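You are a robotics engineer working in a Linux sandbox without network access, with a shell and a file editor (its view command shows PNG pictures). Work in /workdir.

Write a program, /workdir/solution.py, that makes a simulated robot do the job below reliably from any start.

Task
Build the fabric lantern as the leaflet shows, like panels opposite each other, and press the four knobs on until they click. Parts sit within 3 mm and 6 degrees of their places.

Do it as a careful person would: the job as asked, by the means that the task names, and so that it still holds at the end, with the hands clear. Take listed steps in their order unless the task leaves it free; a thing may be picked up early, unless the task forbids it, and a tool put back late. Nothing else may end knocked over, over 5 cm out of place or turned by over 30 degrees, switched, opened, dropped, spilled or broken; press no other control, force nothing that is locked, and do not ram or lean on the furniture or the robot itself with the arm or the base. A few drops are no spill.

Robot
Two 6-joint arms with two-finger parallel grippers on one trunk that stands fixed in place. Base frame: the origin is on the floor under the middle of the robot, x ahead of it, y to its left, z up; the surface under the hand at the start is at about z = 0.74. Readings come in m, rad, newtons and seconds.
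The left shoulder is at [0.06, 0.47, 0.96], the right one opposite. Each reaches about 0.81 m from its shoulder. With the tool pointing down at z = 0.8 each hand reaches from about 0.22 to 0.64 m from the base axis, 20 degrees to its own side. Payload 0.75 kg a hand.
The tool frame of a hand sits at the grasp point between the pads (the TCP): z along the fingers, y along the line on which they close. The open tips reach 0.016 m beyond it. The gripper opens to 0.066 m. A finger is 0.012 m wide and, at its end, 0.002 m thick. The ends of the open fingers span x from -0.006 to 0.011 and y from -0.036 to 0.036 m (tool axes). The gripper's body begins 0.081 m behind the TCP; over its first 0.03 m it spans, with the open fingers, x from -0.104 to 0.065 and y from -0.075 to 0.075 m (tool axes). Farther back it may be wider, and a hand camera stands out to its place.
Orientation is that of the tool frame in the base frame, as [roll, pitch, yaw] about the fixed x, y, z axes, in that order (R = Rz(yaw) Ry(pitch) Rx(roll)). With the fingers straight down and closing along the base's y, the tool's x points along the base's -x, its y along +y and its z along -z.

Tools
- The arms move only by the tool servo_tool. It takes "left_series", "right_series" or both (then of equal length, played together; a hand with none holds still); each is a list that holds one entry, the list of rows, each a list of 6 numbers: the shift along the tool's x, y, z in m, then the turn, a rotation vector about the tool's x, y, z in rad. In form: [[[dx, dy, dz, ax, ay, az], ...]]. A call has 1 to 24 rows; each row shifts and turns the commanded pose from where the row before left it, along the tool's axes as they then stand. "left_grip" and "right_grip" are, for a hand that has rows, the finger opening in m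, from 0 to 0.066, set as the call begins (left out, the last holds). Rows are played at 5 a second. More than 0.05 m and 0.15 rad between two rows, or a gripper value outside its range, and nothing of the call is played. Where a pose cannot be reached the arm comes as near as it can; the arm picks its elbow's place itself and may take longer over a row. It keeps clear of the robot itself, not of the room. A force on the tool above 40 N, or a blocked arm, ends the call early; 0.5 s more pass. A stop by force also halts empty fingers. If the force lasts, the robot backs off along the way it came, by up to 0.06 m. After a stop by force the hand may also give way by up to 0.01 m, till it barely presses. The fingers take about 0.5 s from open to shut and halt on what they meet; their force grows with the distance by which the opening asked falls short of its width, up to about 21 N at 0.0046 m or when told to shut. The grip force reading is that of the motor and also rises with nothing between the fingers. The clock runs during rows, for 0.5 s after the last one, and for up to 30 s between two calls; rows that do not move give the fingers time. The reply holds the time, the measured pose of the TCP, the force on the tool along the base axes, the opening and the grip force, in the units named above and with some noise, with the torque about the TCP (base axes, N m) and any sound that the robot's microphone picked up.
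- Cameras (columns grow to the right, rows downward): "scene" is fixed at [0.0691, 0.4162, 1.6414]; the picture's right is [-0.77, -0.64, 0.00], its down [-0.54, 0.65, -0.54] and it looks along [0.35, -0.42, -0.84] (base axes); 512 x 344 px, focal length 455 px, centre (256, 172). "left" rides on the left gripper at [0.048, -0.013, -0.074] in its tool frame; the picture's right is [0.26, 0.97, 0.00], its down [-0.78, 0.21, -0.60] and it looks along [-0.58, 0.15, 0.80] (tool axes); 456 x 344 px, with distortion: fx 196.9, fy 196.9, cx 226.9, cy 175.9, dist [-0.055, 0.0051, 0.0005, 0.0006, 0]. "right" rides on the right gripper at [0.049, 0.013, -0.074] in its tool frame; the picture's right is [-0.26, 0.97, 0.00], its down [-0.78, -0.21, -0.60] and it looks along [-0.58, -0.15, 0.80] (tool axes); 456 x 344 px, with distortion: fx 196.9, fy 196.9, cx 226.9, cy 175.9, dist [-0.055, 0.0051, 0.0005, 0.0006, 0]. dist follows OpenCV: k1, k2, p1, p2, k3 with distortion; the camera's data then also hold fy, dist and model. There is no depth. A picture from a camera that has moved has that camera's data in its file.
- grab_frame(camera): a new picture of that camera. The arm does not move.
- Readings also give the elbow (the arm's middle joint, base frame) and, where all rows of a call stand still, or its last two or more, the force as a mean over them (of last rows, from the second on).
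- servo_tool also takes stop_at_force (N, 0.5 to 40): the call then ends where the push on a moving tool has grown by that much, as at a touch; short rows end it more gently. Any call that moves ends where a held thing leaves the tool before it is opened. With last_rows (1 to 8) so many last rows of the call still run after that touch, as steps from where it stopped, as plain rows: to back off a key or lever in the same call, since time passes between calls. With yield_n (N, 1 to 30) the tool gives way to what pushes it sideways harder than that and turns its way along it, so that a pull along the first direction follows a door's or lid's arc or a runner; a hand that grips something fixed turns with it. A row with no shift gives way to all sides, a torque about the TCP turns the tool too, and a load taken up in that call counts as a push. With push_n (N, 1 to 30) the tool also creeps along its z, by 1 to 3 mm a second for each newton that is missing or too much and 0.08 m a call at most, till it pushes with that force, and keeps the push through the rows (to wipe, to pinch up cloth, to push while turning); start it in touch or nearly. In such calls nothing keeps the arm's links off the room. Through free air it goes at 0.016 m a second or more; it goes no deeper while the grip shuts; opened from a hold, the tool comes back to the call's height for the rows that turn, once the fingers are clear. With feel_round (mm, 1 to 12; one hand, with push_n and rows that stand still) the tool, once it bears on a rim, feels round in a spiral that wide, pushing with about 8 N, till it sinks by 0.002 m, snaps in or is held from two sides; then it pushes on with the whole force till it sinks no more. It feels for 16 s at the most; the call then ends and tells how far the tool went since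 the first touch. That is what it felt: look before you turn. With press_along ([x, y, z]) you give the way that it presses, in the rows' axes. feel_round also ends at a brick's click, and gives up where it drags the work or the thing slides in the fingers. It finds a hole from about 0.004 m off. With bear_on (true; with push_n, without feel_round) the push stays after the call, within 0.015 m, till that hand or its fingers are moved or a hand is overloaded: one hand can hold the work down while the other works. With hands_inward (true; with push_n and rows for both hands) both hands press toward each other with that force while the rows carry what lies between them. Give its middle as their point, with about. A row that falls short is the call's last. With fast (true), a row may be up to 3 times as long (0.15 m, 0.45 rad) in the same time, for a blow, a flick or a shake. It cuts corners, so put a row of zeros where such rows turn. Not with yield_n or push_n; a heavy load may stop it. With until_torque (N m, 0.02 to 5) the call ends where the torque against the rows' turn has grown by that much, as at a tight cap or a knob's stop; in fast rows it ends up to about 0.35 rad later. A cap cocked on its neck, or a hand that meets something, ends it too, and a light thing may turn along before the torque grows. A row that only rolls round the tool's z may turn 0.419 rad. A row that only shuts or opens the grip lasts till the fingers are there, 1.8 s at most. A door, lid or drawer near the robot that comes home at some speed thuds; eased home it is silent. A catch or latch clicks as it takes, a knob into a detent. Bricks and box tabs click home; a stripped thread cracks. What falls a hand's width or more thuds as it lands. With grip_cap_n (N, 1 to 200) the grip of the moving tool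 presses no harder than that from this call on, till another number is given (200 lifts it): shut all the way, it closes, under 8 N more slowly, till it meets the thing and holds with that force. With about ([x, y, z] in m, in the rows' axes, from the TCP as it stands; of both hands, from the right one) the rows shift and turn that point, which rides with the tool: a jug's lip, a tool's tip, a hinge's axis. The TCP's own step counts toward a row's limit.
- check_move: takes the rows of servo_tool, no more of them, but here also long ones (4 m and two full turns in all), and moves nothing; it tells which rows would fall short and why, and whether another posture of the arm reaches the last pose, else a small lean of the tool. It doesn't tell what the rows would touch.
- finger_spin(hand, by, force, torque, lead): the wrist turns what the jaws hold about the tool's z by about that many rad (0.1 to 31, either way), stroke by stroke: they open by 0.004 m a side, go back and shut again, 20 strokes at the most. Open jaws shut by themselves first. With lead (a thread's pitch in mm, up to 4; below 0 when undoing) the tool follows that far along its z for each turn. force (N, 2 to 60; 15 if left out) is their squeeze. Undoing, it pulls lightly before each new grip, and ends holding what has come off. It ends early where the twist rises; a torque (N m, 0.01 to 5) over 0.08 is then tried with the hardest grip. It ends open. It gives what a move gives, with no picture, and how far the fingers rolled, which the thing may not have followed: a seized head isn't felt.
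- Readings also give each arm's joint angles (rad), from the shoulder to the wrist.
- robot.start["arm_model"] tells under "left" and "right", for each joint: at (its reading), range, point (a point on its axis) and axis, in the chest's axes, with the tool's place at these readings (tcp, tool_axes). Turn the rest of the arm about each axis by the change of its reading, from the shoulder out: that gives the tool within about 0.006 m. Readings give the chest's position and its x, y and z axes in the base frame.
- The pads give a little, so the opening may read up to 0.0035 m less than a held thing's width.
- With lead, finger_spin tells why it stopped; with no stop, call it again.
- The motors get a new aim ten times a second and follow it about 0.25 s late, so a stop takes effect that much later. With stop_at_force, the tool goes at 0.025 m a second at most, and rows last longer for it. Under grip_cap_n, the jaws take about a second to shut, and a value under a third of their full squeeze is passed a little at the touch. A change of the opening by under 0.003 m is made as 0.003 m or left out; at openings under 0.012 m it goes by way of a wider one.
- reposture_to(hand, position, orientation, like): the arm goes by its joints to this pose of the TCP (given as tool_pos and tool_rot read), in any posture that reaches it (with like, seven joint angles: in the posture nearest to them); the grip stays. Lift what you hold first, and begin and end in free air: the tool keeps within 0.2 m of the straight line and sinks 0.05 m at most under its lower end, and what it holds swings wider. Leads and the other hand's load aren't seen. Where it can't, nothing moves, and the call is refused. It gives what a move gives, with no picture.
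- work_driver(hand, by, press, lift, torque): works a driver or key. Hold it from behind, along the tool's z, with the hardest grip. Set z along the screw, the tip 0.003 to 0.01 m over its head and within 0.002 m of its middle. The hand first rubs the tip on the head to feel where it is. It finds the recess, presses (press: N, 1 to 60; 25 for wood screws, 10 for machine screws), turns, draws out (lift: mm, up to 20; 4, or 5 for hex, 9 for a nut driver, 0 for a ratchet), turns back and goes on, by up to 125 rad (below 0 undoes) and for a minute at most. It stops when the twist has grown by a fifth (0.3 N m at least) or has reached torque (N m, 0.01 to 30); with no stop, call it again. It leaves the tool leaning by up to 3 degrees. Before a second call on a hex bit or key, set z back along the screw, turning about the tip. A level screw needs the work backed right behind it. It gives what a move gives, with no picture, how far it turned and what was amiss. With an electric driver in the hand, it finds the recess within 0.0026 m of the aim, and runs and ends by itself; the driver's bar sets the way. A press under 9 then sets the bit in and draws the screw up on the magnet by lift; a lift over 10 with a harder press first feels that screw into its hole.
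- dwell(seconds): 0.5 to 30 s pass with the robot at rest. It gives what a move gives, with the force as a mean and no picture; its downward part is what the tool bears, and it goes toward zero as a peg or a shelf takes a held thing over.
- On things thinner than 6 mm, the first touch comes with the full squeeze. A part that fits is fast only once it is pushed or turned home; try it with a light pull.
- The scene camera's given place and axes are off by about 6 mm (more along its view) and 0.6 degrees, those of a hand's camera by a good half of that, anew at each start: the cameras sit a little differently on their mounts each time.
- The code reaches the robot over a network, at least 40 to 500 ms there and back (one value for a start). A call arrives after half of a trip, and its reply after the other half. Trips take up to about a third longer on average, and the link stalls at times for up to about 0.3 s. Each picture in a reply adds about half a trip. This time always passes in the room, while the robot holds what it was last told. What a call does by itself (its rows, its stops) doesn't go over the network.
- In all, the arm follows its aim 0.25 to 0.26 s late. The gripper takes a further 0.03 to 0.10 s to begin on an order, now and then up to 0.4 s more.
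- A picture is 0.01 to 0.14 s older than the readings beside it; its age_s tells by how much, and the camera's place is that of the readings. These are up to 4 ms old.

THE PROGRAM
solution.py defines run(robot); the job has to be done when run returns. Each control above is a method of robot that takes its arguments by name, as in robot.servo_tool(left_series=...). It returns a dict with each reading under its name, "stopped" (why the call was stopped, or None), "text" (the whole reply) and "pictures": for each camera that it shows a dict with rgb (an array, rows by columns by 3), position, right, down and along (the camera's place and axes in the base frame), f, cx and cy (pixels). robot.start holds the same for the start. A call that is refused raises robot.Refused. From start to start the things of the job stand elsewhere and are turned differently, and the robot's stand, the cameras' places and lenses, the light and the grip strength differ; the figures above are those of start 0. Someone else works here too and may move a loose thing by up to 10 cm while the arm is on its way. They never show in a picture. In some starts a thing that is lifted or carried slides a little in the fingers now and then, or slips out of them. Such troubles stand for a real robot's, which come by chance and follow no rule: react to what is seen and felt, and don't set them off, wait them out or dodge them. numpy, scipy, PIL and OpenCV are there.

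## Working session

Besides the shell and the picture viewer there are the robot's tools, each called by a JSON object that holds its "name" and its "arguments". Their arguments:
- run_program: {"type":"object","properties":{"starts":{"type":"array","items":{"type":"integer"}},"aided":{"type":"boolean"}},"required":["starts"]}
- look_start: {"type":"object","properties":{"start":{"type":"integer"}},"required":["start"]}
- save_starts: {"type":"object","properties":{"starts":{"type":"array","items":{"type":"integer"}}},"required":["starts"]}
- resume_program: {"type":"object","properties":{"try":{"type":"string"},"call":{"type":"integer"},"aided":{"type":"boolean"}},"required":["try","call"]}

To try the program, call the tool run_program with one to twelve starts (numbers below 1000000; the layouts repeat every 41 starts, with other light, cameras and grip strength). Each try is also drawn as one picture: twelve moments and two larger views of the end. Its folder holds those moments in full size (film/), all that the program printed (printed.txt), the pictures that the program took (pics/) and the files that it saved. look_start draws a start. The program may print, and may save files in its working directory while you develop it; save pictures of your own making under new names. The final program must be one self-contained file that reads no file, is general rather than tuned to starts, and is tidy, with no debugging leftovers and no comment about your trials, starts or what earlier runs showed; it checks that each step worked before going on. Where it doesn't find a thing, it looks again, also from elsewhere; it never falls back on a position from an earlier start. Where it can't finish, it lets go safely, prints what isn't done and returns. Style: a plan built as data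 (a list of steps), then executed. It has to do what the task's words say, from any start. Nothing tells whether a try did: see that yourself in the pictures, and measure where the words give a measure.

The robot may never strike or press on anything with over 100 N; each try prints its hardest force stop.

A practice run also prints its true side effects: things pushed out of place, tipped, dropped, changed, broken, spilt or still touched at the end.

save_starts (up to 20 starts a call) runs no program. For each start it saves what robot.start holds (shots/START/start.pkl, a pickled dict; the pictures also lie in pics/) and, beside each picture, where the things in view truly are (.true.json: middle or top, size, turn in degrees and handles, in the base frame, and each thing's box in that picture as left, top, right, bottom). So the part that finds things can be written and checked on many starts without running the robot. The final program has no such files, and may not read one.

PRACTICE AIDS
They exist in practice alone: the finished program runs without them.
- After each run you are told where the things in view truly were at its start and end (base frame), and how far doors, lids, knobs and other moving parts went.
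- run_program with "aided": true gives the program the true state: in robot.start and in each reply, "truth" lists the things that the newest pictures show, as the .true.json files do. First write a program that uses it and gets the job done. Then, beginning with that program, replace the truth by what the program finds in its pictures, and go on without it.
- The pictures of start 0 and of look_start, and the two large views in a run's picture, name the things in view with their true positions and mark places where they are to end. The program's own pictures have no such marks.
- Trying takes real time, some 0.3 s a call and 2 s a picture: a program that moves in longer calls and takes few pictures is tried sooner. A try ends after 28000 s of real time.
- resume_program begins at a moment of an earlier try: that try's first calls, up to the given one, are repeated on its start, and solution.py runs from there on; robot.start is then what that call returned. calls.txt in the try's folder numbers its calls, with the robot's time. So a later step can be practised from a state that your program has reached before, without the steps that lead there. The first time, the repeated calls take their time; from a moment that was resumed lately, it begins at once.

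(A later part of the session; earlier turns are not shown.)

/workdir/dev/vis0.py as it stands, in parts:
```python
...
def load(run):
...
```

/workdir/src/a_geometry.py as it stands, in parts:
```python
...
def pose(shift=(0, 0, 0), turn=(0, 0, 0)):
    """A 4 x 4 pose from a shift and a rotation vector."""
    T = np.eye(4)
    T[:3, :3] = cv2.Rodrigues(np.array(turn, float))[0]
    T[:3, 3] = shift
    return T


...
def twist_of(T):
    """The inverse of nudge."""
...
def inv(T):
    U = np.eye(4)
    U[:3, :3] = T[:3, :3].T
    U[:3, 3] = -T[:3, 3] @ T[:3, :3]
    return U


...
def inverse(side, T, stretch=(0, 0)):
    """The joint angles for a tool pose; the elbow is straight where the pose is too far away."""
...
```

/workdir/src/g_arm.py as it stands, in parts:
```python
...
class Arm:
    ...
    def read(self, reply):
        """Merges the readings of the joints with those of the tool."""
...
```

```bash
cd /workdir && cat > dev/q11.py <<'E'
exec(open('/workdir/src/a_geometry.py').read())
import pickle,sys,glob
np.set_printoptions(suppress=True,precision=2,linewidth=200)
P=lambda o,h:pose(o[h+'_tool_pos'],Rotation.from_euler('xyz',o[h+'_tool_rot']).as_rotvec())
def cam(d): return pose(d['position'],Rotation.from_matrix(np.array([d['right'],d['down'],d['along']]).T).as_rotvec())
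for d in sorted(glob.glob('runs/026_*')):
    rec,M=pickle.load(open(d+'/rec2.pkl','rb'))
    for h,sd in(('left',1),):
        mount=inv(P(rec[0][2],h))@cam(rec[0][2]['pictures'][h]);A=[];B=[];Cc=[];last=None;pic=None;W={m[8]:m for m in M}
        for n,(c,k,o) in enumerate(rec):
            if c=='grab_frame':
                if k['camera']==h:
                    pic=cam(o['pictures'][h])@inv(mount)
                    if last is not None and ln in W and W[ln][7]=='post' and W[ln][10]>0: A.append((inverse(sd,pic)-inverse(sd,last))*1e3*W[ln][9]);Cc.append(twist_of(inv(last)@pic)*1e3)
                    last=None
            elif h+'_series' in k or k.get('hand')==h: last=P(o,h);pic=None;ln=n
            elif pic is not None: B.append(twist_of(inv(pic)@P(o,h))*1e3);pic=None
        if A: print(d[-7:],'creep',np.median(A,0),'tool',np.median(Cc,0)[:3],'idle-pic',np.median(B,0))
E
python dev/q11.py
```

```text
_start1 creep [ 2.37 -1.47  4.59 -1.14  4.23  0.76] tool [1.02 1.11 0.41] idle-pic [-0.72 -0.74  0.06 -0.2   1.62  0.15]
start10 creep [ 0.76 -1.9   5.52 -0.28  3.26 -0.36] tool [0.69 0.56 0.33] idle-pic [-0.73 -0.29 -0.19  0.37 -0.91 -1.39]
start12 creep [ 1.48 -1.84  6.05 -0.18  2.2   0.47] tool [1.15 0.98 0.5 ] idle-pic [-2.32  0.2   0.23 -0.98 -1.36  0.55]
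start15 creep [ 0.46 -1.96  5.03  0.84  0.87  0.03] tool [1.11 0.6  0.22] idle-pic [-1.64  0.09  0.31  0.78 -4.54 -1.24]
_start5 creep [-0.38  3.48 -4.48  1.25 -2.12 -1.3 ] tool [-0.    0.7   0.47] idle-pic [-0.24 -0.88 -0.15  1.88 -0.73 -1.49]
_start7 creep [ 1.18  4.47 -6.51  0.18 -3.42 -0.92] tool [-0.5   0.62  0.68] idle-pic [ 0.73 -0.81 -0.13  0.12 -0.35 -1.16]
_start8 creep [ 0.8  -3.17  5.39  0.74 -1.52  0.68] tool [ 0.92 -1.28 -0.08] idle-pic [-0.3   1.22  0.73 -3.3  -2.18  0.74]
```

```bash
cd /workdir && ls && ls src dev && wc -l src/*.py
```

```text
dev
pics
runs
shots
solution.py
src
start0
v
dev:
aim.py
aim2.py
aim3.py
aim4.py
bench.sh
bias.py
build.sh
cal1.pkl
cal1.py
cal2.py
cal3.py
collect.py
colour.py
d1.py
d2.py
d3.py
d4.py
d5.py
d6.py
d7.py
dims.py
e1.py
e10.py
e11.py
e2.py
e3.py
e4.py
e5.py
e6.py
e7.py
e8.py
e9.py
ed.py
edges.pkl
fing.pkl
fing.py
groove.py
ins.sh
k2.py
kin.py
kinsim.py
lag.py
lag2.py
ld.py
lg.sh
moved.py
mv.py
ov.py
pecks.py
plot.py
q1.py
q10.py
q11.py
q2.py
q3.py
q4.py
q5.py
q6.py
q7.py
q8.py
q9.py
rg.py
rig1.py
rp.py
sheet.py
sum.sh
t1.py
t2.py
t3.py
t4.py
tools.py
tr.py
truth.py
vis0.py
wrap.py
x20.py

src:
a_geometry.py
b_shapes.py
c_picture.py
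d_frames.py
e_finding.py
f_world.py
g_arm.py
h_planning.py
i_builder.py
j_plan.py
  166 src/a_geometry.py
  150 src/b_shapes.py
  101 src/c_picture.py
  280 src/d_frames.py
   98 src/e_finding.py
  218 src/f_world.py
  294 src/g_arm.py
  160 src/h_planning.py
  424 src/i_builder.py
   47 src/j_plan.py
 1938 total
```

```bash
cd /workdir && cat src/g_arm.py && cat dev/q11.py
```

```text
# -------------------------------------------------------------------------------------------------- arms

WANDER = spread(0.35, 0.35, 0.0015, 0.0015)
LEVERS = np.array([0.6, 0.6, 0.45, 0.3, 0.3, 0.11])
STIFFNESS = np.array([45, 250, 227, 45, 120, 18])
# By how much a command leads a falling and a rising joint, and how that grows with the joint's load.
LEAD = 1e-3 * np.array([[-5, 0, 0, -2.6, -2, -4.3], [5, 0, 0, 2, 0.4, 6.3]])
LEAD_BY_LOAD = 1e-3 * np.array([[0, -4.4, -5.3, -18, -13, 0], [0, -1.1, -1.15, -18, -13, 0]])
LEAST_STROKE = 1e-3 * np.array([5, 5, 7, 3, 3, 8])
MARGIN = 0.015
ROW_GRAIN = np.repeat([0.1 * MM, np.radians(0.01)], 3)
STILL = [0.0] * 6


class Linkage(Frame):
    """An arm's joints. Its state: the offsets of the joints and of the mount, flex under load, link lengths."""

    def __init__(self, world, side):
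        deviation = [*[0.02] * 3, *[0.045] * 3, *spread(5, 5, 0.008, 0), 0, 0.0015, 0.003, 0.02, 0.02, 0, 1.5 * MM, 1.5 * MM]
        super().__init__(world, None, np.eye(4), deviation)
        self.side, self.q, self.errors, self.slopes = side, np.zeros(6), np.zeros(len(deviation)), None

    def mount(self, errors):
        return pose(shoulder(self.side)) @ nudge(errors[6:12]) @ pose(-shoulder(self.side))

    def offsets(self, q, errors):
        return errors[:6] + errors[12:18] * gravity_load(self.side, q)

    def frames(self, q, errors):
        return self.mount(errors) @ arm_frames(self.side, q + self.offsets(q, errors), errors[18:])

    def solve(self, T):
        q = inverse(self.side, inv(self.mount(self.errors)) @ T, self.errors[18:])
        return q - self.offsets(q - self.errors[:6], self.errors)

    def move(self, q):
        self.q, self.slopes = q, None
        self.correct(0)

    def correct(self, change):
        self.errors += change
        self.local = self.frames(self.q, self.errors)[1]

    def own_motion(self):
        if self.slopes is None:
            self.slopes = derivative(lambda errors: self.frames(self.q, errors)[1], self.errors)
        return self.slopes


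class Arm:
    """One arm. Joint angles q are as the motors read them; poses are where the hand truly is."""

    def __init__(self, robot, world, name):
        self.robot, self.world, self.name, self.side = robot, world, name, 1 if name == "left" else -1
        self.links = Linkage(world, self.side)
        self.flange = Frame(world, self.links, np.eye(4), spread(1, 1.5, 0.004, 0))
        self.hand = Frame(world, self.flange, np.eye(4), WANDER)
        self.read(robot.start)
        self.mount = inv(self.reading) @ self.camera_reading(robot.start["pictures"][name])
        self.camera = Frame(world, self.hand, self.mount, spread(3, 4, 0.005, 0.005))
        self.picture, self.finger_looks = None, 0
        self.command, self.way, self.extra_lead = None, np.zeros(6), np.zeros((2, 6))
        self.held, self.held_opening, self.clicks = None, 0, 0
        self.parking = inverse(self.side, pose((0.29, 0.45 * self.side, 1.08)) @ TOOL_DOWN)
        world.arms.append(self)

    @property
    def other(self):
        return next(arm for arm in self.world.arms if arm is not self)

    @property
    def q(self):
        return self.links.q

    def solve(self, T):
        return self.links.solve(T @ inv(self.flange.local @ self.hand.local))

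    def bodies(self, q=None, opening=None):
        """Fingers, gripper and forearm."""
        fore, tool = self.links.frames(self.q if q is None else q, self.links.errors)
        hand = tool @ self.flange.local @ self.hand.local
        fingers = finger_hull(round((self.opening if opening is None else opening) / MM))
        return [Body(fingers, hand), Body(GRIPPER_BODY, hand), Body(FOREARM_SHAPE, fore)]

    # Sensing

    @staticmethod
    def camera_reading(data):
        axes = np.array([data["right"], data["down"], data["along"]]).T
        return pose(data["position"], Rotation.from_matrix(axes).as_rotvec())

    def read(self, reply):
        """Merges the readings of the joints with those of the tool."""
        turn = Rotation.from_euler("xyz", reply[self.name + "_tool_rot"]).as_rotvec()
        q = np.delete(reply[self.name + "_joint angles"], 2)
        weights = np.repeat([3.5, 0.35], 3)
        J = weights[:, None] * derivative(functools.partial(forward, self.side), q)
        miss = weights * twist_of(inv(forward(self.side, q)) @ pose(reply[self.name + "_tool_pos"], turn))
        self.arrive(q + np.linalg.solve(J.T @ J + np.eye(6), J.T @ miss))
        self.reading, self.opening = forward(self.side, self.q), reply[self.name + "_opening"]

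    def arrive(self, q):
        """Takes over joint angles. What the arm's model does not explain is forgotten as the arm moves on."""
        keep = 0.97 * np.exp(-norm(q - self.q) / 0.5)
        self.links.move(q)
        self.hand.local = nudge(keep * twist_of(self.hand.local))
        self.world.fade(self.hand, keep)
        self.hand.loosen(WANDER * np.sqrt(1 - keep**2), self.hand.pose @ up(-0.1))

    def see(self, data):
        self.arrive(inverse(self.side, self.camera_reading(data) @ inv(self.mount)))
        self.picture = Picture(data, self.picture.table_colour if self.picture else (135, 152, 130))
        self.world.observe(self, self.picture)

    def look(self):
        self.see(self.call("grab_frame", camera=self.name)["pictures"][self.name])

    # Moving

    def lead(self, q, way):
        """How far the command must lead the joints to move them the given way: +1, -1, or 0 to stay."""
        falling, rising = LEAD + LEAD_BY_LOAD * gravity_load(self.side, q) + self.extra_lead
        return falling + (rising - falling) * (way + 1) / 2

    def rows_to(self, command, pace=1.0):
        """The rows that take the command to the given one along a straight line of the joints."""
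        for parts in itertools.count(1):
            T, rows = forward(self.side, self.command), np.zeros((parts, 6))
            for row, q in zip(rows, np.linspace(self.command, command, parts + 1)[1:]):
                row[:] = (twist_of(inv(T) @ forward(self.side, q)) / ROW_GRAIN).round() * ROW_GRAIN
                T = T @ nudge(row)
            if max(norm(rows[:, :3], axis=1).max() / 0.048, norm(rows[:, 3:], axis=1).max() / 0.145) < pace:
                self.command = inverse(self.side, T)
                return rows.tolist()

    def call(self, control, **arguments):
        try:
            return getattr(self.robot, control)(**arguments)
        except self.robot.Refused as refusal:
            raise Trouble(f"{control} was refused: {refusal}") from refusal

    def send(self, rows, **options):
        for first in range(0, len(rows), 24):
            reply = self.call("servo_tool", **{self.name + "_series": [rows[first:first + 24]]}, **options)
            for arm in self.world.arms:
                arm.read(reply)
            self.clicks += "snap" in reply["text"] or "click" in reply["text"]
            cut_short = reply["stopped"] or "out of reach" in reply["text"]
            if cut_short:
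                self.take_command()
            if self.held and self.opening < self.held_opening / 2:
                self.drop()
            if cut_short:
                raise Trouble(f"the {self.name} arm was stopped: {reply['stopped'] or 'out of reach'}")

    def drop(self):
        thing, self.held = self.held, None
        self.world.forget(thing)
        raise Trouble(f"the {thing.kind.name} slipped out of the fingers")

    def take_command(self):
        """Sets the commanded pose outright, since rows only shift it."""
        self.command = self.q + self.lead(self.q, 0)
        T = forward(self.side, self.command)
        self.read(self.call("reposture_to", hand=self.name, position=T[:3, 3].tolist(),
                            orientation=Rotation.from_matrix(T[:3, :3]).as_euler("xyz").tolist(),
                            like=np.insert(self.command, 2, 0).tolist()))

    def drive(self, corners, pace, learning):
        """Moves the joints through the corners, taking up their friction first wherever they turn round.

        The share `learning` of what they miss the goal by is added to their leads.
        """
        rows, start = [], self.q
        for goal in corners:
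            before, self.way = self.way, np.where(abs(goal - start) > 0.002, np.sign(goal - start), self.way)
            if np.any(self.way != before) or (rows and pace > 0.5):
                rows += self.rows_to(start + self.lead(start, self.way))
            rows += self.rows_to(goal + self.lead(goal, self.way), pace)
            start = goal
        self.send(rows + [STILL])
        self.extra_lead += learning * (start - self.q).clip(-0.012, 0.012) * [self.way < 0, self.way > 0]

    def line_to(self, T, point):
        """The corners that take the hand to T and a point that rides on it along a straight line."""
        start, goal = self.hand.pose @ point, T @ point
        parts = 1 + int(norm(goal[:3, 3] - start[:3, 3]) / 0.022)
        corners = [self.solve(between(start, goal, (k + 1) / parts) @ inv(point)) for k in range(parts)]
        if np.any(abs(np.diff([self.q, *corners], axis=0)) > 0.7):
            raise Trouble("the way leads out of the arm's reach")
        return corners

    def aim(self, T, point=GRIP_POINT, touching=False):
        corners = self.line_to(T, point)
        self.drive(corners, 0.08 if touching and len(corners) == 1 else 0.25, 0 if touching else 0.25)

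    def settle(self, T, point, along, tolerance):
        """Comes to T by a short stroke along a direction, repeated until the point ends near enough to its line."""
        goal = self.solve(T)
        stroke = goal - self.solve(pose(-0.01 * along) @ T)
        stroke = np.copysign(np.maximum(abs(stroke), LEAST_STROKE), stroke)
        for learning in (0.4, 0.3, 0.3, 0.2):
            run_up = self.line_to(pose(-0.01 * along) @ T, point)[:-1]
            self.drive([*run_up, *(goal - share * stroke for share in (1, 0.6, 0.3, 0))], 0.25, learning)
            miss = ((self.hand.pose - T) @ point)[:3, 3]
            if norm(np.cross(miss, along)) < tolerance and abs(miss @ along) < 2 * MM:
                return

    def push(self, T, force):
        """Presses down with the force; the hand is to stay at T."""
        q = self.solve(T)
        torque = -force * self.reading[2, :3] @ derivative(lambda q: forward(self.side, q) @ GRIP_POINT, q)[:3]
        self.way = np.clip(torque / STIFFNESS / 0.01, -1, 1)
        self.send(self.rows_to(q + self.lead(q, self.way) + torque / STIFFNESS, 0.15) + [STILL])

    def grip(self, opening):
        self.send([STILL], **{self.name + "_grip": float(opening)})

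    # Finding a way

    def spare(self, room, q, enough, opening=None):
        """The room left around fingers, gripper, forearm and load, beyond what their shapes may be off."""
        bodies = self.bodies(q, opening)
        if self.held and opening is None:
            bodies.append(Body(self.held.kind, bodies[0].pose @ self.held.local))
        return [room.clearance(body, enough + off) - off for body, off in zip(bodies, np.array([2, 7, 10, 2]) * MM)]

    def room(self):
        """Where things are still to be found, the arm stays above their height."""
        missing = [0.19 if kind in RIDERS else 0.06 for kind in (POST_RACK, PANEL_RACK, TOP, CANDLE)
                   if not self.world.all(kind)]
        return Room(self.world, self.world.bodies(self.hand) + self.other.bodies(), TABLE + max(missing, default=0))

    def posture_above(self, q):
        """A random posture near q, with the hand either drawn up and back or swung up by the shoulder."""
        if RANDOM.random() < 0.3:
            shift = RANDOM.normal([0, 0, 0.05], 0.025)
            return inverse(self.side, pose(shift) @ forward(self.side, q) @ up(RANDOM.uniform(-0.06, 0)))
        return q + RANDOM.uniform(0.1, 1) * RANDOM.normal([0, -0.5, 0.15, 0, 0, 0], [0.2, 0.2, 0.3, 0.1, 0.25, 0.2])

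    def route(self, goal, margin):
        """The corners of a way to the goal that keeps the margin, except near a tight end; or None."""
        room, ends = self.room(), np.array([self.q, goal])
        at_ends = np.array([self.spare(room, q, 2 * margin) for q in ends]) - 2 * MM

        @functools.lru_cache(maxsize=None)
        def is_free(a, b):
            gone, length = 0, abs(nodes[b] - nodes[a]) @ LEVERS
            while gone < length:
                q = nodes[a] + (nodes[b] - nodes[a]) * gone / length
                needed = (at_ends.T + 5 * margin * abs(ends - q) @ LEVERS).min(1, initial=margin)
                spare = (self.spare(room, q, 0.05) - needed).min()
                if spare < 0:
                    return False
                gone += spare + 0.8 * margin
            return True

        nodes = list(ends)
        for count in (0, 40, 80, 120):
            for end in RANDOM.choice(ends, count):
                q = self.posture_above(end)
                if within_limits(q) and min(self.spare(room, q, 2 * margin)) > margin:
                    nodes.append(q)
            lengths = cdist(nodes * LEVERS, nodes * LEVERS) + 0.1
            while (after := dijkstra(lengths, indices=1, return_predecessors=True)[1])[0] >= 0:
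                path = [0]
                while path[-1] != 1:
                    path.append(after[path[-1]])
                blocked = next((edge for edge in zip(path, path[1:]) if not is_free(*sorted(edge))), None)
                if blocked is None:
                    return [nodes[number] for number in path[1:]]
                lengths[blocked] = lengths[blocked[::-1]] = np.inf
        return None

    def travel(self, goal):
        corners = self.route(goal, MARGIN)
        if corners is None and not self.other.held and goal is not self.parking:
            self.other.park()
        corners = corners or self.route(goal, 0.7 * MARGIN) or self.route(goal, 0.25 * MARGIN)
        if corners is None:
            raise Trouble(f"the {self.name} arm has no free way")
        self.drive(corners, 0.8 if self.held else 1.0, 0.2)
        if np.sort(abs(self.q - goal))[-2] > 0.04:
            self.take_command()
            self.drive([goal], 0.25, 0)

    def park(self):
        if abs(self.q - self.parking).max() > 0.05:
            self.travel(self.parking)

    def make_way_for(self, bodies):
        if any(gap(own, body, 0.06) < 0.06 for own in self.bodies() for body in bodies):
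            self.park()
exec(open('/workdir/src/a_geometry.py').read())
import pickle,sys,glob
np.set_printoptions(suppress=True,precision=2,linewidth=200)
P=lambda o,h:pose(o[h+'_tool_pos'],Rotation.from_euler('xyz',o[h+'_tool_rot']).as_rotvec())
def cam(d): return pose(d['position'],Rotation.from_matrix(np.array([d['right'],d['down'],d['along']]).T).as_rotvec())
for d in sorted(glob.glob('runs/026_*')):
    rec,M=pickle.load(open(d+'/rec2.pkl','rb'))
    for h,sd in(('left',1),):
        mount=inv(P(rec[0][2],h))@cam(rec[0][2]['pictures'][h]);A=[];B=[];Cc=[];last=None;pic=None;W={m[8]:m for m in M}
        for n,(c,k,o) in enumerate(rec):
            if c=='grab_frame':
                if k['camera']==h:
                    pic=cam(o['pictures'][h])@inv(mount)
                    if last is not None and ln in W and W[ln][7]=='post' and W[ln][10]>0: A.append((inverse(sd,pic)-inverse(sd,last))*1e3*W[ln][9]);Cc.append(twist_of(inv(last)@pic)*1e3)
                    last=None
            elif h+'_series' in k or k.get('hand')==h: last=P(o,h);pic=None;ln=n
            elif pic is not None: B.append(twist_of(inv(pic)@P(o,h))*1e3);pic=None
        if A: print(d[-7:],'creep',np.median(A,0),'tool',np.median(Cc,0)[:3],'idle-pic',np.median(B,0))
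```

```bash
cd /workdir && cat src/i_builder.py && cat src/j_plan.py
```

```text
# ------------------------------------------------------------------------------------------------ skills

SITES = [(0.07, -0.07), (0.065, -0.05), (0.09, -0.07), (0.065, -0.03), (0.11, -0.06)]
KNOB_TRAVEL = 4.5
LOOSE_KINDS = (CUP, CANDLE, KNOB, TOP)


class Seat:
    """The place of a part on the base: in mm from the base's middle, after so many quarter turns."""

    def __init__(self, kind, place, turns=0):
        self.kind, self.local = kind, turn_z(turns * QUARTER) @ pose(np.array(place) * MM)


class Builder:
    def __init__(self, robot):
        self.world = World()
        self.arms = [Arm(robot, self.world, name) for name in ("left", "right")]
        self.keep_clear, self.whim = [], 0.0
        for arm in self.arms:
            arm.see(robot.start["pictures"][arm.name])
        for arm in self.arms:
            arm.take_command()

    @property
    def base(self):
        return self.find(BASE)[0]

    # Looking

    def view(self, points, worth, distances):
        free = [arm for arm in self.arms if not arm.held]
        arm, q = plan_view(self.world, free, points, worth, distances)
        if arm:
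            arm.travel(q)
            arm.look()

    def scan(self):
        """Takes the picture that shows most of the table not seen lately."""
        if self.world.unseen.mean() < 0.04:
            self.world.unseen += 0.3
        unseen = self.world.unseen
        self.view(CELLS, lambda eye: unseen if eye is None else unseen * sharpness(eye, CELLS), (0.25, 0.42))

    def examine(self, *things):
        """Takes a close picture of the things; of posts and panels, of the sides that are still in doubt."""
        faces = []
        for thing in things:
            if thing.kind in (POST, *PANELS):
                sides = [k for k in range(4) if thing.identified or thing.clues[k % 2] <= thing.clues[k % 2 + 2]]
                faces += [thing.pose @ turn_z(side * QUARTER) @ pose((0.01, 0, height))
                          for side in (sides if thing.kind is POST else (1, 3)) for height in (0.04, 0.08, 0.12)]
            else:
                faces += [pose(point + [0, 0, MM]) @ turn_y(-QUARTER)
                          for point in apply(thing.pose, RANDOM.choice(thing.kind.points, 8))]
        points, normals = np.array(faces)[:, :3, 3], np.array(faces)[:, :3, 0]

        def worth(eye):
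            if eye is None:
                return np.ones(len(points))
            return np.clip(0.2 * ((eye - points) * normals).sum(1) / norm(eye - points, axis=1) ** 2, 0, 1) ** 2
        self.view(points, worth, (0.14, 0.3))

    def find(self, kind, count=1):
        """The things of a kind that are not built in, looked for until there are so many."""
        for attempt in range(30):
            things = [thing for thing in self.world.all(kind) if not thing.seat]
            doubtful = [thing for thing in things if thing.sightings < 2 or thing.misses >= 1 or not thing.identified]
            if len(things) - len(doubtful) >= count and (not doubtful or attempt > 8):
                return [thing for thing in things if thing not in doubtful]
            if doubtful and len(things) >= count:
                self.examine(*doubtful)
            else:
                self.scan()
        raise Trouble(f"no {kind.name} was found")

    def survey(self):
        for _ in range(12):
            if self.world.unseen.mean() > 0.14:
                self.scan()
        for kind, count in {**KIT, POST: 4, RED_PANEL: 2, CREAM_PANEL: 2}.items():
            self.find(kind, count)

    # Handling

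    def approach(self, carry, handling):
        """Brings the open fingers around the thing, looking at it on the way."""
        _, thing, arm, grasp, goal = carry
        planned = thing.pose
        arm.other.make_way_for([body for T in stations(planned @ grasp, LIFT) for body in arm.bodies(arm.solve(T))])
        arm.grip((handling.opening or 30) * MM)
        arm.travel(arm.solve(planned @ grasp @ up(-STANDOFF)))
        thing.loosen(*thing.play(0.5, 0.005))
        arm.look()
        if thing not in self.world.things or thing.misses >= 1 or norm((thing.pose - planned)[:3, 3]) > 0.012:
            raise Trouble(f"the {thing.kind.name} is not where it was")
        if norm((inv(thing.pose @ grasp) @ arm.hand.pose)[:2, 3]) > 3 * MM:
            arm.aim(thing.pose @ grasp @ up(-STANDOFF))
            arm.look()
        if not handling.opening:
            arm.grip(0)
        arm.settle(thing.pose @ grasp, GRIP_POINT, (thing.pose @ grasp)[:3, 2], 1.3 * MM)

    def seize(self, carry):
        _, thing, arm, _, _ = carry
        handling = HANDLING[thing.kind]
        self.approach(carry, handling)
        arm.grip(0)
        if abs(arm.opening / MM + 1 - handling.width) > 2.5:
            self.let_go(arm, handling)
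            thing.loosen(*thing.play(5, 0.05))
            thing.misses = 1
            raise Trouble(f"the fingers missed the {thing.kind.name}")
        self.take_hold(carry)

    @staticmethod
    def take_hold(carry):
        """From now on the thing rides on the hand, centred between the fingers and flat against them."""
        _, thing, arm, grasp, _ = carry
        off = twist_of(inv(grasp @ GRIP_POINT) @ inv(thing.pose) @ arm.hand.pose @ GRIP_POINT) * [1, 0, 1, 0.5, 1, 0.5]
        thing.attach(arm.hand, [0.8 * MM, 0.4 * MM, 0.8 * MM, 0.015, 0.02, 0.02],
                     GRIP_POINT @ inv(grasp @ GRIP_POINT @ nudge(off)), arm.hand.pose @ GRIP_POINT)
        arm.held, arm.held_opening, thing.seat = thing, arm.opening, None

    def pick(self, carry):
        self.seize(carry)
        carry.arm.aim(up(LIFT) @ carry.arm.hand.pose, carry.thing.local, touching=True)

    @staticmethod
    def let_go(arm, handling):
        arm.held = None
        arm.grip(handling.opening * MM)
        arm.aim(arm.hand.pose @ up(-STANDOFF))

    @staticmethod
    def steer(thing, T, touching=False):
        thing.holder.aim(T @ inv(thing.local), thing.local, touching)

    def leave_on_table(self, thing, goal):
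        arm = thing.holder
        place = pose((thing.pose - goal)[:3, 3] * [1, 1, 0]) @ goal
        thing.attach(None, spread(0.1, 0.1, 0.001, 0), place)
        thing.loosen(*thing.play(3, 0.04))
        self.let_go(arm, HANDLING[thing.kind])
        arm.look()

    def look_at_load(self, arm, slide, watcher=None):
        """Looks at a held thing, which may have slid in the fingers by about so many mm."""
        arm.held.loosen(*arm.held.play(slide, 0.012 * slide))
        for viewer in filter(None, (watcher, arm)):
            viewer.look()
        for viewer in (watcher, arm) if watcher else ():
            self.world.track(viewer, viewer.picture, arm.held)

    def berths(self, thing):
        """The free holes or slots in which a post or a panel can stand."""
        rack = POST_RACK if thing.kind is POST else PANEL_RACK
        places = [(host, T) for host in self.world.all(rack) for _, T in RIDERS[rack]]
        places += [(self.base, seat.local) for seat in POST_SEATS if thing.kind is POST]
        taken = [other.pose for other in self.world.all(POST, *PANELS) if other is not thing]
        return [Goal(0, T @ turn_z(k * QUARTER), host) for host, T in places for k in range(0, 4, thing.kind.folds)
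                if all(norm((host.pose @ T - other)[:2, 3]) > 0.02 for other in taken)]

    def free_spots(self, thing):
        """Places on the bare table from which the thing is easy to take: the best few and some others."""
        room = Room(self.world, self.world.bodies(thing) + self.keep_clear, -np.inf)
        tall = Room(self.world, [t.body for t in self.world.all(POST, *PANELS) if t is not thing], -np.inf)
        bare = cv2.erode(np.uint8(self.world.is_table).reshape(GRID.shape[:2]), np.ones((3, 1)), borderValue=0)
        spots = []
        for cell in GRID[bare > 0]:
            body = Body(thing.kind, on_table(*cell[:2], heading(thing.pose)))
            spare = room.clearance(body, 0.05)
            left, right = (norm((cell - shoulder(side))[:2]) for side in (1, -1))
            if spare > 0.02 and min(left, right) < 0.58 and cell[0] > 0.24:
                spots.append(Goal(40 * (0.05 - spare) + 30 * (0.1 - tall.clearance(body, 0.1)) + 4 * norm(cell - thing.middle)
                                  + 10 * max(min(left, right) - 0.5, 0) + 2 * (right > 0.58), body.pose))
        spots.sort(key=lambda spot: spot.cost)
        return [Goal(cost, T) for cost, spot, _ in spots[:6] + spots[6::len(spots) // 12 + 1] for T in turnings(thing.kind, spot)]

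    def resting_places(self, thing):
        return self.free_spots(thing) if thing.kind in LOOSE_KINDS else self.berths(thing)

    def set_aside(self, thing, seat=None):
        """Moves a thing out of the way or, given its seat, to where it can be grasped for that seat."""
        goals = self.resting_places(thing)
        while carry := plan_carry(self.world, thing, goals, LIFT, whim=self.whim):
            if seat is None or self.plan_fit(thing, seat, carry.goal.pose):
                self.pick(carry)
                return self.set_down(thing, carry.goal)
            goals = [goal for goal in goals if not any(np.allclose(goal.pose, T) for T in turnings(thing.kind, carry.goal.pose))]
        raise Trouble(f"there is no way to move the {thing.kind.name}")

    def set_down(self, thing, goal):
        if goal.host:
            return self.place(thing, goal.host, goal.local)
        self.carry_over(thing.holder, goal.pose, LIFT)
        self.look_at_load(thing.holder, 2)
        self.steer(thing, up(5 * MM) @ goal.pose)
        self.steer(thing, up(-2 * MM) @ goal.pose, touching=True)
        self.leave_on_table(thing, goal.pose)

    def put_back(self, thing):
        """Returns a held thing to a rack or to the table."""
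        if thing.kind is BASE:
            return self.leave_on_table(thing, on_table(0, 0, heading(thing.pose)))
        others = Room(self.world, self.world.bodies(thing))
        rise = next(h for h in itertools.count(0.01, 0.01) if others.clearance(Body(thing.kind, up(h) @ thing.pose), 1) > 0.015)
        self.steer(thing, up(rise) @ thing.pose, touching=True)
        self.set_down(thing, min(self.resting_places(thing), key=lambda goal: goal.cost + self.hardship(thing, goal.pose)))

    def hardship(self, thing, goal):
        """The strain of bringing a held thing to the goal as it lies in the hand."""
        q = thing.holder.solve(goal @ inv(thing.local))
        if strain(q) == np.inf:
            return np.inf
        spare = thing.holder.spare(Room(self.world, self.world.bodies(thing)), q, 0, HANDLING[thing.kind].opening * MM)
        return strain(q) if min(spare) > -3 * MM else np.inf

    def carry_over(self, arm, goal, hover):
        T = goal @ inv(arm.held.local)
        arm.other.make_way_for([body for S in stations(T, hover) for body in arm.bodies(arm.solve(S))])
        arm.travel(arm.solve(up(hover) @ T))

    # The steps

    def bring_base(self):
        """Slides the base to where both arms reach all of it, with its x axis pointing away from the left arm."""
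        for _ in range(12):
            self.survey()
            places = np.add(SITES, (max(self.world.table_edge, 0.22), 0))
            sites = [on_table(x, y, np.arctan2(y - shoulder(1)[1], x - shoulder(1)[0])) for x, y in places]
            base = self.base
            for site, turns in itertools.product(sites, range(4)):
                off = twist_of(inv(site) @ base.pose @ turn_z(turns * QUARTER))
                if norm(off[:2]) < 0.012 and abs(off[5]) < 0.12:
                    base.rename_sides(turn_z(turns * QUARTER))
                    self.keep_clear = [Body(WORK_SPACE, base.pose)]
                    return
            racks = [rack.body for rack in self.world.all(*RIDERS)]
            goals = [Goal(3 * rank + abs(heading(inv(base.pose) @ T)), T) for rank, site in enumerate(sites)
                     for T in turnings(BASE, site) if abs(heading(inv(base.pose) @ T)) < 1.6]
            goals += [Goal(cost + 15, pose(RANDOM.normal(0, 0.03, 3) * [1, 1, 0]) @ between(base.pose, T, RANDOM.uniform(0.3, 0.8)))
                      for cost, T, _ in 6 * goals[:2]]
            goals = [goal for goal in goals if not any(self.blocks(rack, base, goal.pose) for rack in racks)]
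            carry = plan_carry(self.world, base, goals, 0, slid=True, whim=self.whim)
            if carry is None:
                raise Trouble("there is no way to slide the base")
            goal = carry.goal.pose
            lane = [between(base.pose, goal, share) for share in np.linspace(0, 1, 6)]
            self.keep_clear = [Body(WORK_SPACE, sites[0]), *(Body(BASE, T) for T in lane)]
            if in_way := [thing for thing in self.world.all(*LOOSE_KINDS) if self.blocks(thing.body, base, goal)]:
                self.set_aside(max(in_way, key=lambda thing: thing.middle[2] + self.whim * RANDOM.random()))
                continue
            if near := [thing for thing in self.world.all(*LOOSE_KINDS) if self.blocks(thing.body, base, goal, 0.11)]:
                self.examine(*near)
            if any(thing.misses >= 1 for thing in near):
                continue
            carry.arm.other.make_way_for([body for T in lane for body in carry.arm.bodies(carry.arm.solve(T @ carry.grasp))])
            self.seize(carry)
            if not any(self.blocks(thing.body, base, goal, 5 * MM) for thing in self.world.all(*LOOSE_KINDS)):
                self.steer(base, up(-2.5 * MM) @ goal, touching=True)
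            self.put_back(base)
        raise Trouble("the base did not come to its place")

    @staticmethod
    def blocks(body, base, goal, margin=0.014):
        gaps = [gap(body, Body(BASE, between(base.pose, goal, share)), margin + 0.006) for share in np.linspace(0, 1, 14)]
        return min(gaps) < min(margin, gaps[0] - 2 * MM)

    def clear_work_space(self):
        for thing in self.world.all(KNOB, TOP):
            if gap(thing.body, self.base.body, 0.1) < (0.055 if thing.kind is KNOB else 0.015):
                self.set_aside(thing)

    def part_in(self, seat):
        return next((thing for thing in self.world.things if thing.seat is seat), None)

    def plan_fit(self, thing, seat, start=None):
        goals = [Goal(0, T, self.base) for T in turnings(seat.kind, seat.local)]
        return plan_carry(self.world, thing, goals, HANDLING[seat.kind].hover * MM, whim=self.whim, start=start)

    def choose(self, seat):
        """The part for a seat and its carry. A post is chosen so that the others fit the remaining corners."""
        things, seats = self.find(seat.kind), [seat]
        things = [thing for thing in things if thing.parent is self.base] or things
        if seat.kind is POST:
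            seats += [other for other in POST_SEATS if other is not seat and not self.part_in(other)][:len(things) - 1]
        carries = [[self.plan_fit(thing, each) for thing in things] for each in seats]
        chosen = linear_sum_assignment([[carry.cost if carry else 1000 for carry in row] for row in carries])[1][0]
        return things[chosen], carries[0][chosen]

    def fit(self, seat):
        """Brings a part to its seat and makes sure that it sits there."""
        for _ in range(3):
            thing, carry = self.choose(seat)
            if carry:
                break
            self.set_aside(thing, seat)
        else:
            raise Trouble(f"there is no way to bring the {seat.kind.name} to its seat")
        _, local, base = carry.goal
        self.pick(carry)
        self.place(thing, base, local)
        thing.attach(base, spread(0.3, 0.15 + (seat.kind is KNOB), 0.003, 0.025 * (seat.kind is POST) + 0.004), local)
        thing.seat = seat

    def press(self, seat):
        """Presses a knob home with the shut fingertips, ever harder until it clicks."""
        knob, base = self.part_in(seat), self.base
        carry = plan_carry(self.world, knob, [Goal(0, knob.pose)], LIFT, whim=self.whim, handling=PRESSING)
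        if carry is None:
            raise Trouble("there is no way to press the knob")
        arm, clicks = carry.arm, carry.arm.clicks
        self.approach(carry._replace(grasp=up(4 * MM) @ carry.grasp), PRESSING)
        on_knob = knob.pose @ carry.grasp
        arm.aim(up(-MM) @ on_knob, touching=True)
        for force in range(10, 27, 4):
            arm.push(up((arm.hand.pose - on_knob)[2, 3]) @ on_knob, force)
            if arm.clicks > clicks:
                break
        arm.aim(up(LIFT) @ on_knob, touching=True)
        arm.grip(HANDLING[KNOB].opening * MM)
        knob.attach(base, spread(0.4, 3, 0.003, 0), up(-KNOB_TRAVEL * MM) @ seat.local)
        if arm.clicks == clicks:
            self.examine(knob)
            if knob.seen < self.world.looks or (seat.local - knob.local)[2, 3] < 0.7 * KNOB_TRAVEL * MM:
                raise Trouble("the knob did not click")

    def place(self, thing, host, local):
        """Sets the held thing into the host at the pose local, lets go and checks that it stays there."""
        arm, handling = thing.holder, HANDLING[thing.kind]
        if host.kind is PANEL_RACK:
            handling = handling._replace(entry=18, hover=32)
        self.carry_over(arm, host.pose @ local, handling.hover * MM)
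        watcher = self.insert(thing, host, local, handling)
        thing.attach(host, spread(1, 1.5, 0.015, 0.02 * (thing.kind.folds > 0)), local)
        self.let_go(arm, handling)
        host.loosen(*host.play(0.5, 0.005))
        looks = self.world.looks
        for viewer in filter(None, (watcher, arm)):
            viewer.look()
        for _ in range(3):
            off = twist_of(inv(local) @ thing.local)
            if thing.seen > looks and norm(off[:3]) < 2.5 * MM and norm(off[3:5]) < 0.08:
                return
            self.examine(thing)
        raise Trouble(f"the {thing.kind.name} does not sit in its place")

    def post_watcher(self, arm, goal, handling, elsewhere):
        """Brings the other hand's camera to where it sees the held thing enter from the side."""
        thing, entry = arm.held, up((handling.entry + 3) * MM) @ goal
        foot = thing.kind.points[thing.kind.points[:, 2] < thing.kind.points[:, 2].min() + 0.012]
        points = apply(entry, RANDOM.choice(foot, 40))
        bodies = [body for T in stations(goal @ inv(thing.local), handling.hover * MM)[:3] for body in arm.bodies(arm.solve(T))]

        def worth(eye):
            if eye is None:
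                return np.ones(len(points))
            novelty = min(0.3 + 10 * norm(eye - arm.other.camera.pose[:3, 3]), 1) if elsewhere else 1
            return novelty * np.minimum(norm(unit(eye - points)[:, :2], axis=1), 0.9) / norm(eye - points, axis=1).clip(0.14)
        watcher, q = plan_view(self.world, [arm.other], points, worth, (0.15, 0.42), [*bodies, Body(thing.kind, entry)])
        if watcher and q is not watcher.q:
            watcher.travel(q)
        return watcher

    def insert(self, thing, host, local, handling):
        """Lowers the held thing into the host, in light tries until it enters. Returns the arm that watched.

        A touch from below pushes the hand outward, so the aim is a little toward the shoulder.
        """
        arm, misses = thing.holder, []

        def hand_at(height, spot=(0, 0)):
            return host.pose @ local @ pose(np.append(spot, height) * MM) @ inv(thing.local)

        def off():
            return (inv(host.pose @ local) @ thing.pose)[:3, 3] / MM

        def look(slide):
            host.loosen(*host.play(0.2 + 0.2 * slide, 0.002))
            self.look_at_load(arm, slide, watcher)

        def sinks(depth):
            """A blocked hand still reads as sinking by a third of the way, since the arm bends."""
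            arm.aim(hand_at(handling.entry - depth, spot), thing.local, touching=True)
            return off()[2] < handling.entry - 0.58 * depth

        for attempt in range(24):
            if attempt % 6 == 0:
                watcher = self.post_watcher(arm, host.pose @ local, handling, attempt > 0)
                look(2)
            if self.hardship(thing, host.pose @ local) == np.inf:
                raise Trouble(f"the {thing.kind.name} has slid too far in the fingers")
            inward = unit(apply(inv(host.pose @ local), shoulder(arm.side))[:2])
            spot = next_spot(0.6 * inward, misses)
            arm.settle(hand_at(handling.hover - 10, spot), thing.local, DOWN, 0.6 * MM)
            look(0.1)
            if norm(off()[:2] - spot) < 1:
                spot = off()[:2]
                misses.append(spot)
                if sinks(4) and sinks(9):
                    break
                arm.aim(hand_at(handling.hover - 4), thing.local, touching=True)
                look(1.5)
        else:
            raise Trouble(f"the {thing.kind.name} did not enter")
        if thing.kind is not KNOB:
            arm.aim(hand_at(-1.5, spot), thing.local, touching=True)
            for force in (4, 8):
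                if off()[2] > 0.5:
                    arm.push(hand_at(off()[2], spot), force)
        return watcher

    def recover(self):
        """Frees the hands after a step has failed."""
        for arm in self.arms:
            if arm.held:
                self.put_back(arm.held)

    def withdraw(self):
        for arm in self.arms:
            arm.park()


# -------------------------------------------------------------------------------------------------- plan

Step = namedtuple("Step", "text action arguments", defaults=[()])
POST_TOP = BASE_TOP + POST_LENGTH
POST_SEATS = [Seat(POST, (-SOCKET, -SOCKET, BASE_TOP), turns) for turns in (1, 2, 0, 3)]
KNOB_SEATS = [Seat(KNOB, (-SOCKET, -SOCKET, POST_TOP + PLATE + KNOB_TRAVEL), turns) for turns in range(4)]
PLAN = [
    Step("find all parts", Builder.survey),
    Step("lay the base between the arms", Builder.bring_base),
    Step("set the cup into the base", Builder.fit, [Seat(CUP, (0, 0, 18))]),
    Step("set the candle into the cup", Builder.fit, [Seat(CANDLE, (0, 0, 21))]),
    Step("clear the space around the base", Builder.clear_work_space),
    *(Step(f"stand post {number} in its socket", Builder.fit, [seat]) for number, seat in enumerate(POST_SEATS, 1)),
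    *(Step(f"slide {kind.name} {number} into the grooves", Builder.fit, [Seat(kind, (0, -SOCKET, BASE_TOP), side)])
      for kind, sides in ((RED_PANEL, (1, 3)), (CREAM_PANEL, (0, 2))) for number, side in enumerate(sides, 1)),
    Step("lay the top frame on the pins", Builder.fit, [Seat(TOP, (0, 0, POST_TOP), 1)]),
    *(Step(text.format(number), action, [seat]) for number, seat in enumerate(KNOB_SEATS, 1)
      for text, action in (("set knob {} on its pin", Builder.fit), ("press knob {} until it clicks", Builder.press))),
    Step("take the hands away", Builder.withdraw),
]
ATTEMPTS = 4


def carry_out(builder, step):
    """Tries a step until it works; returns the last trouble if it never does."""
    for attempt in range(ATTEMPTS):
        builder.whim = attempt
        try:
            builder.recover()
            step.action(builder, *step.arguments)
            return None
        except Trouble as trouble:
            last = trouble
            print(f"{step.text}: {trouble}")
    return last


def run(robot):
    builder = Builder(robot)
    for number, step in enumerate(PLAN):
        if carry_out(builder, step):
            carry_out(builder, PLAN[-1])
            print("Not done: " + "; ".join(left.text for left in PLAN[number:-1]))
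            return
    print("The lantern is built.")
```

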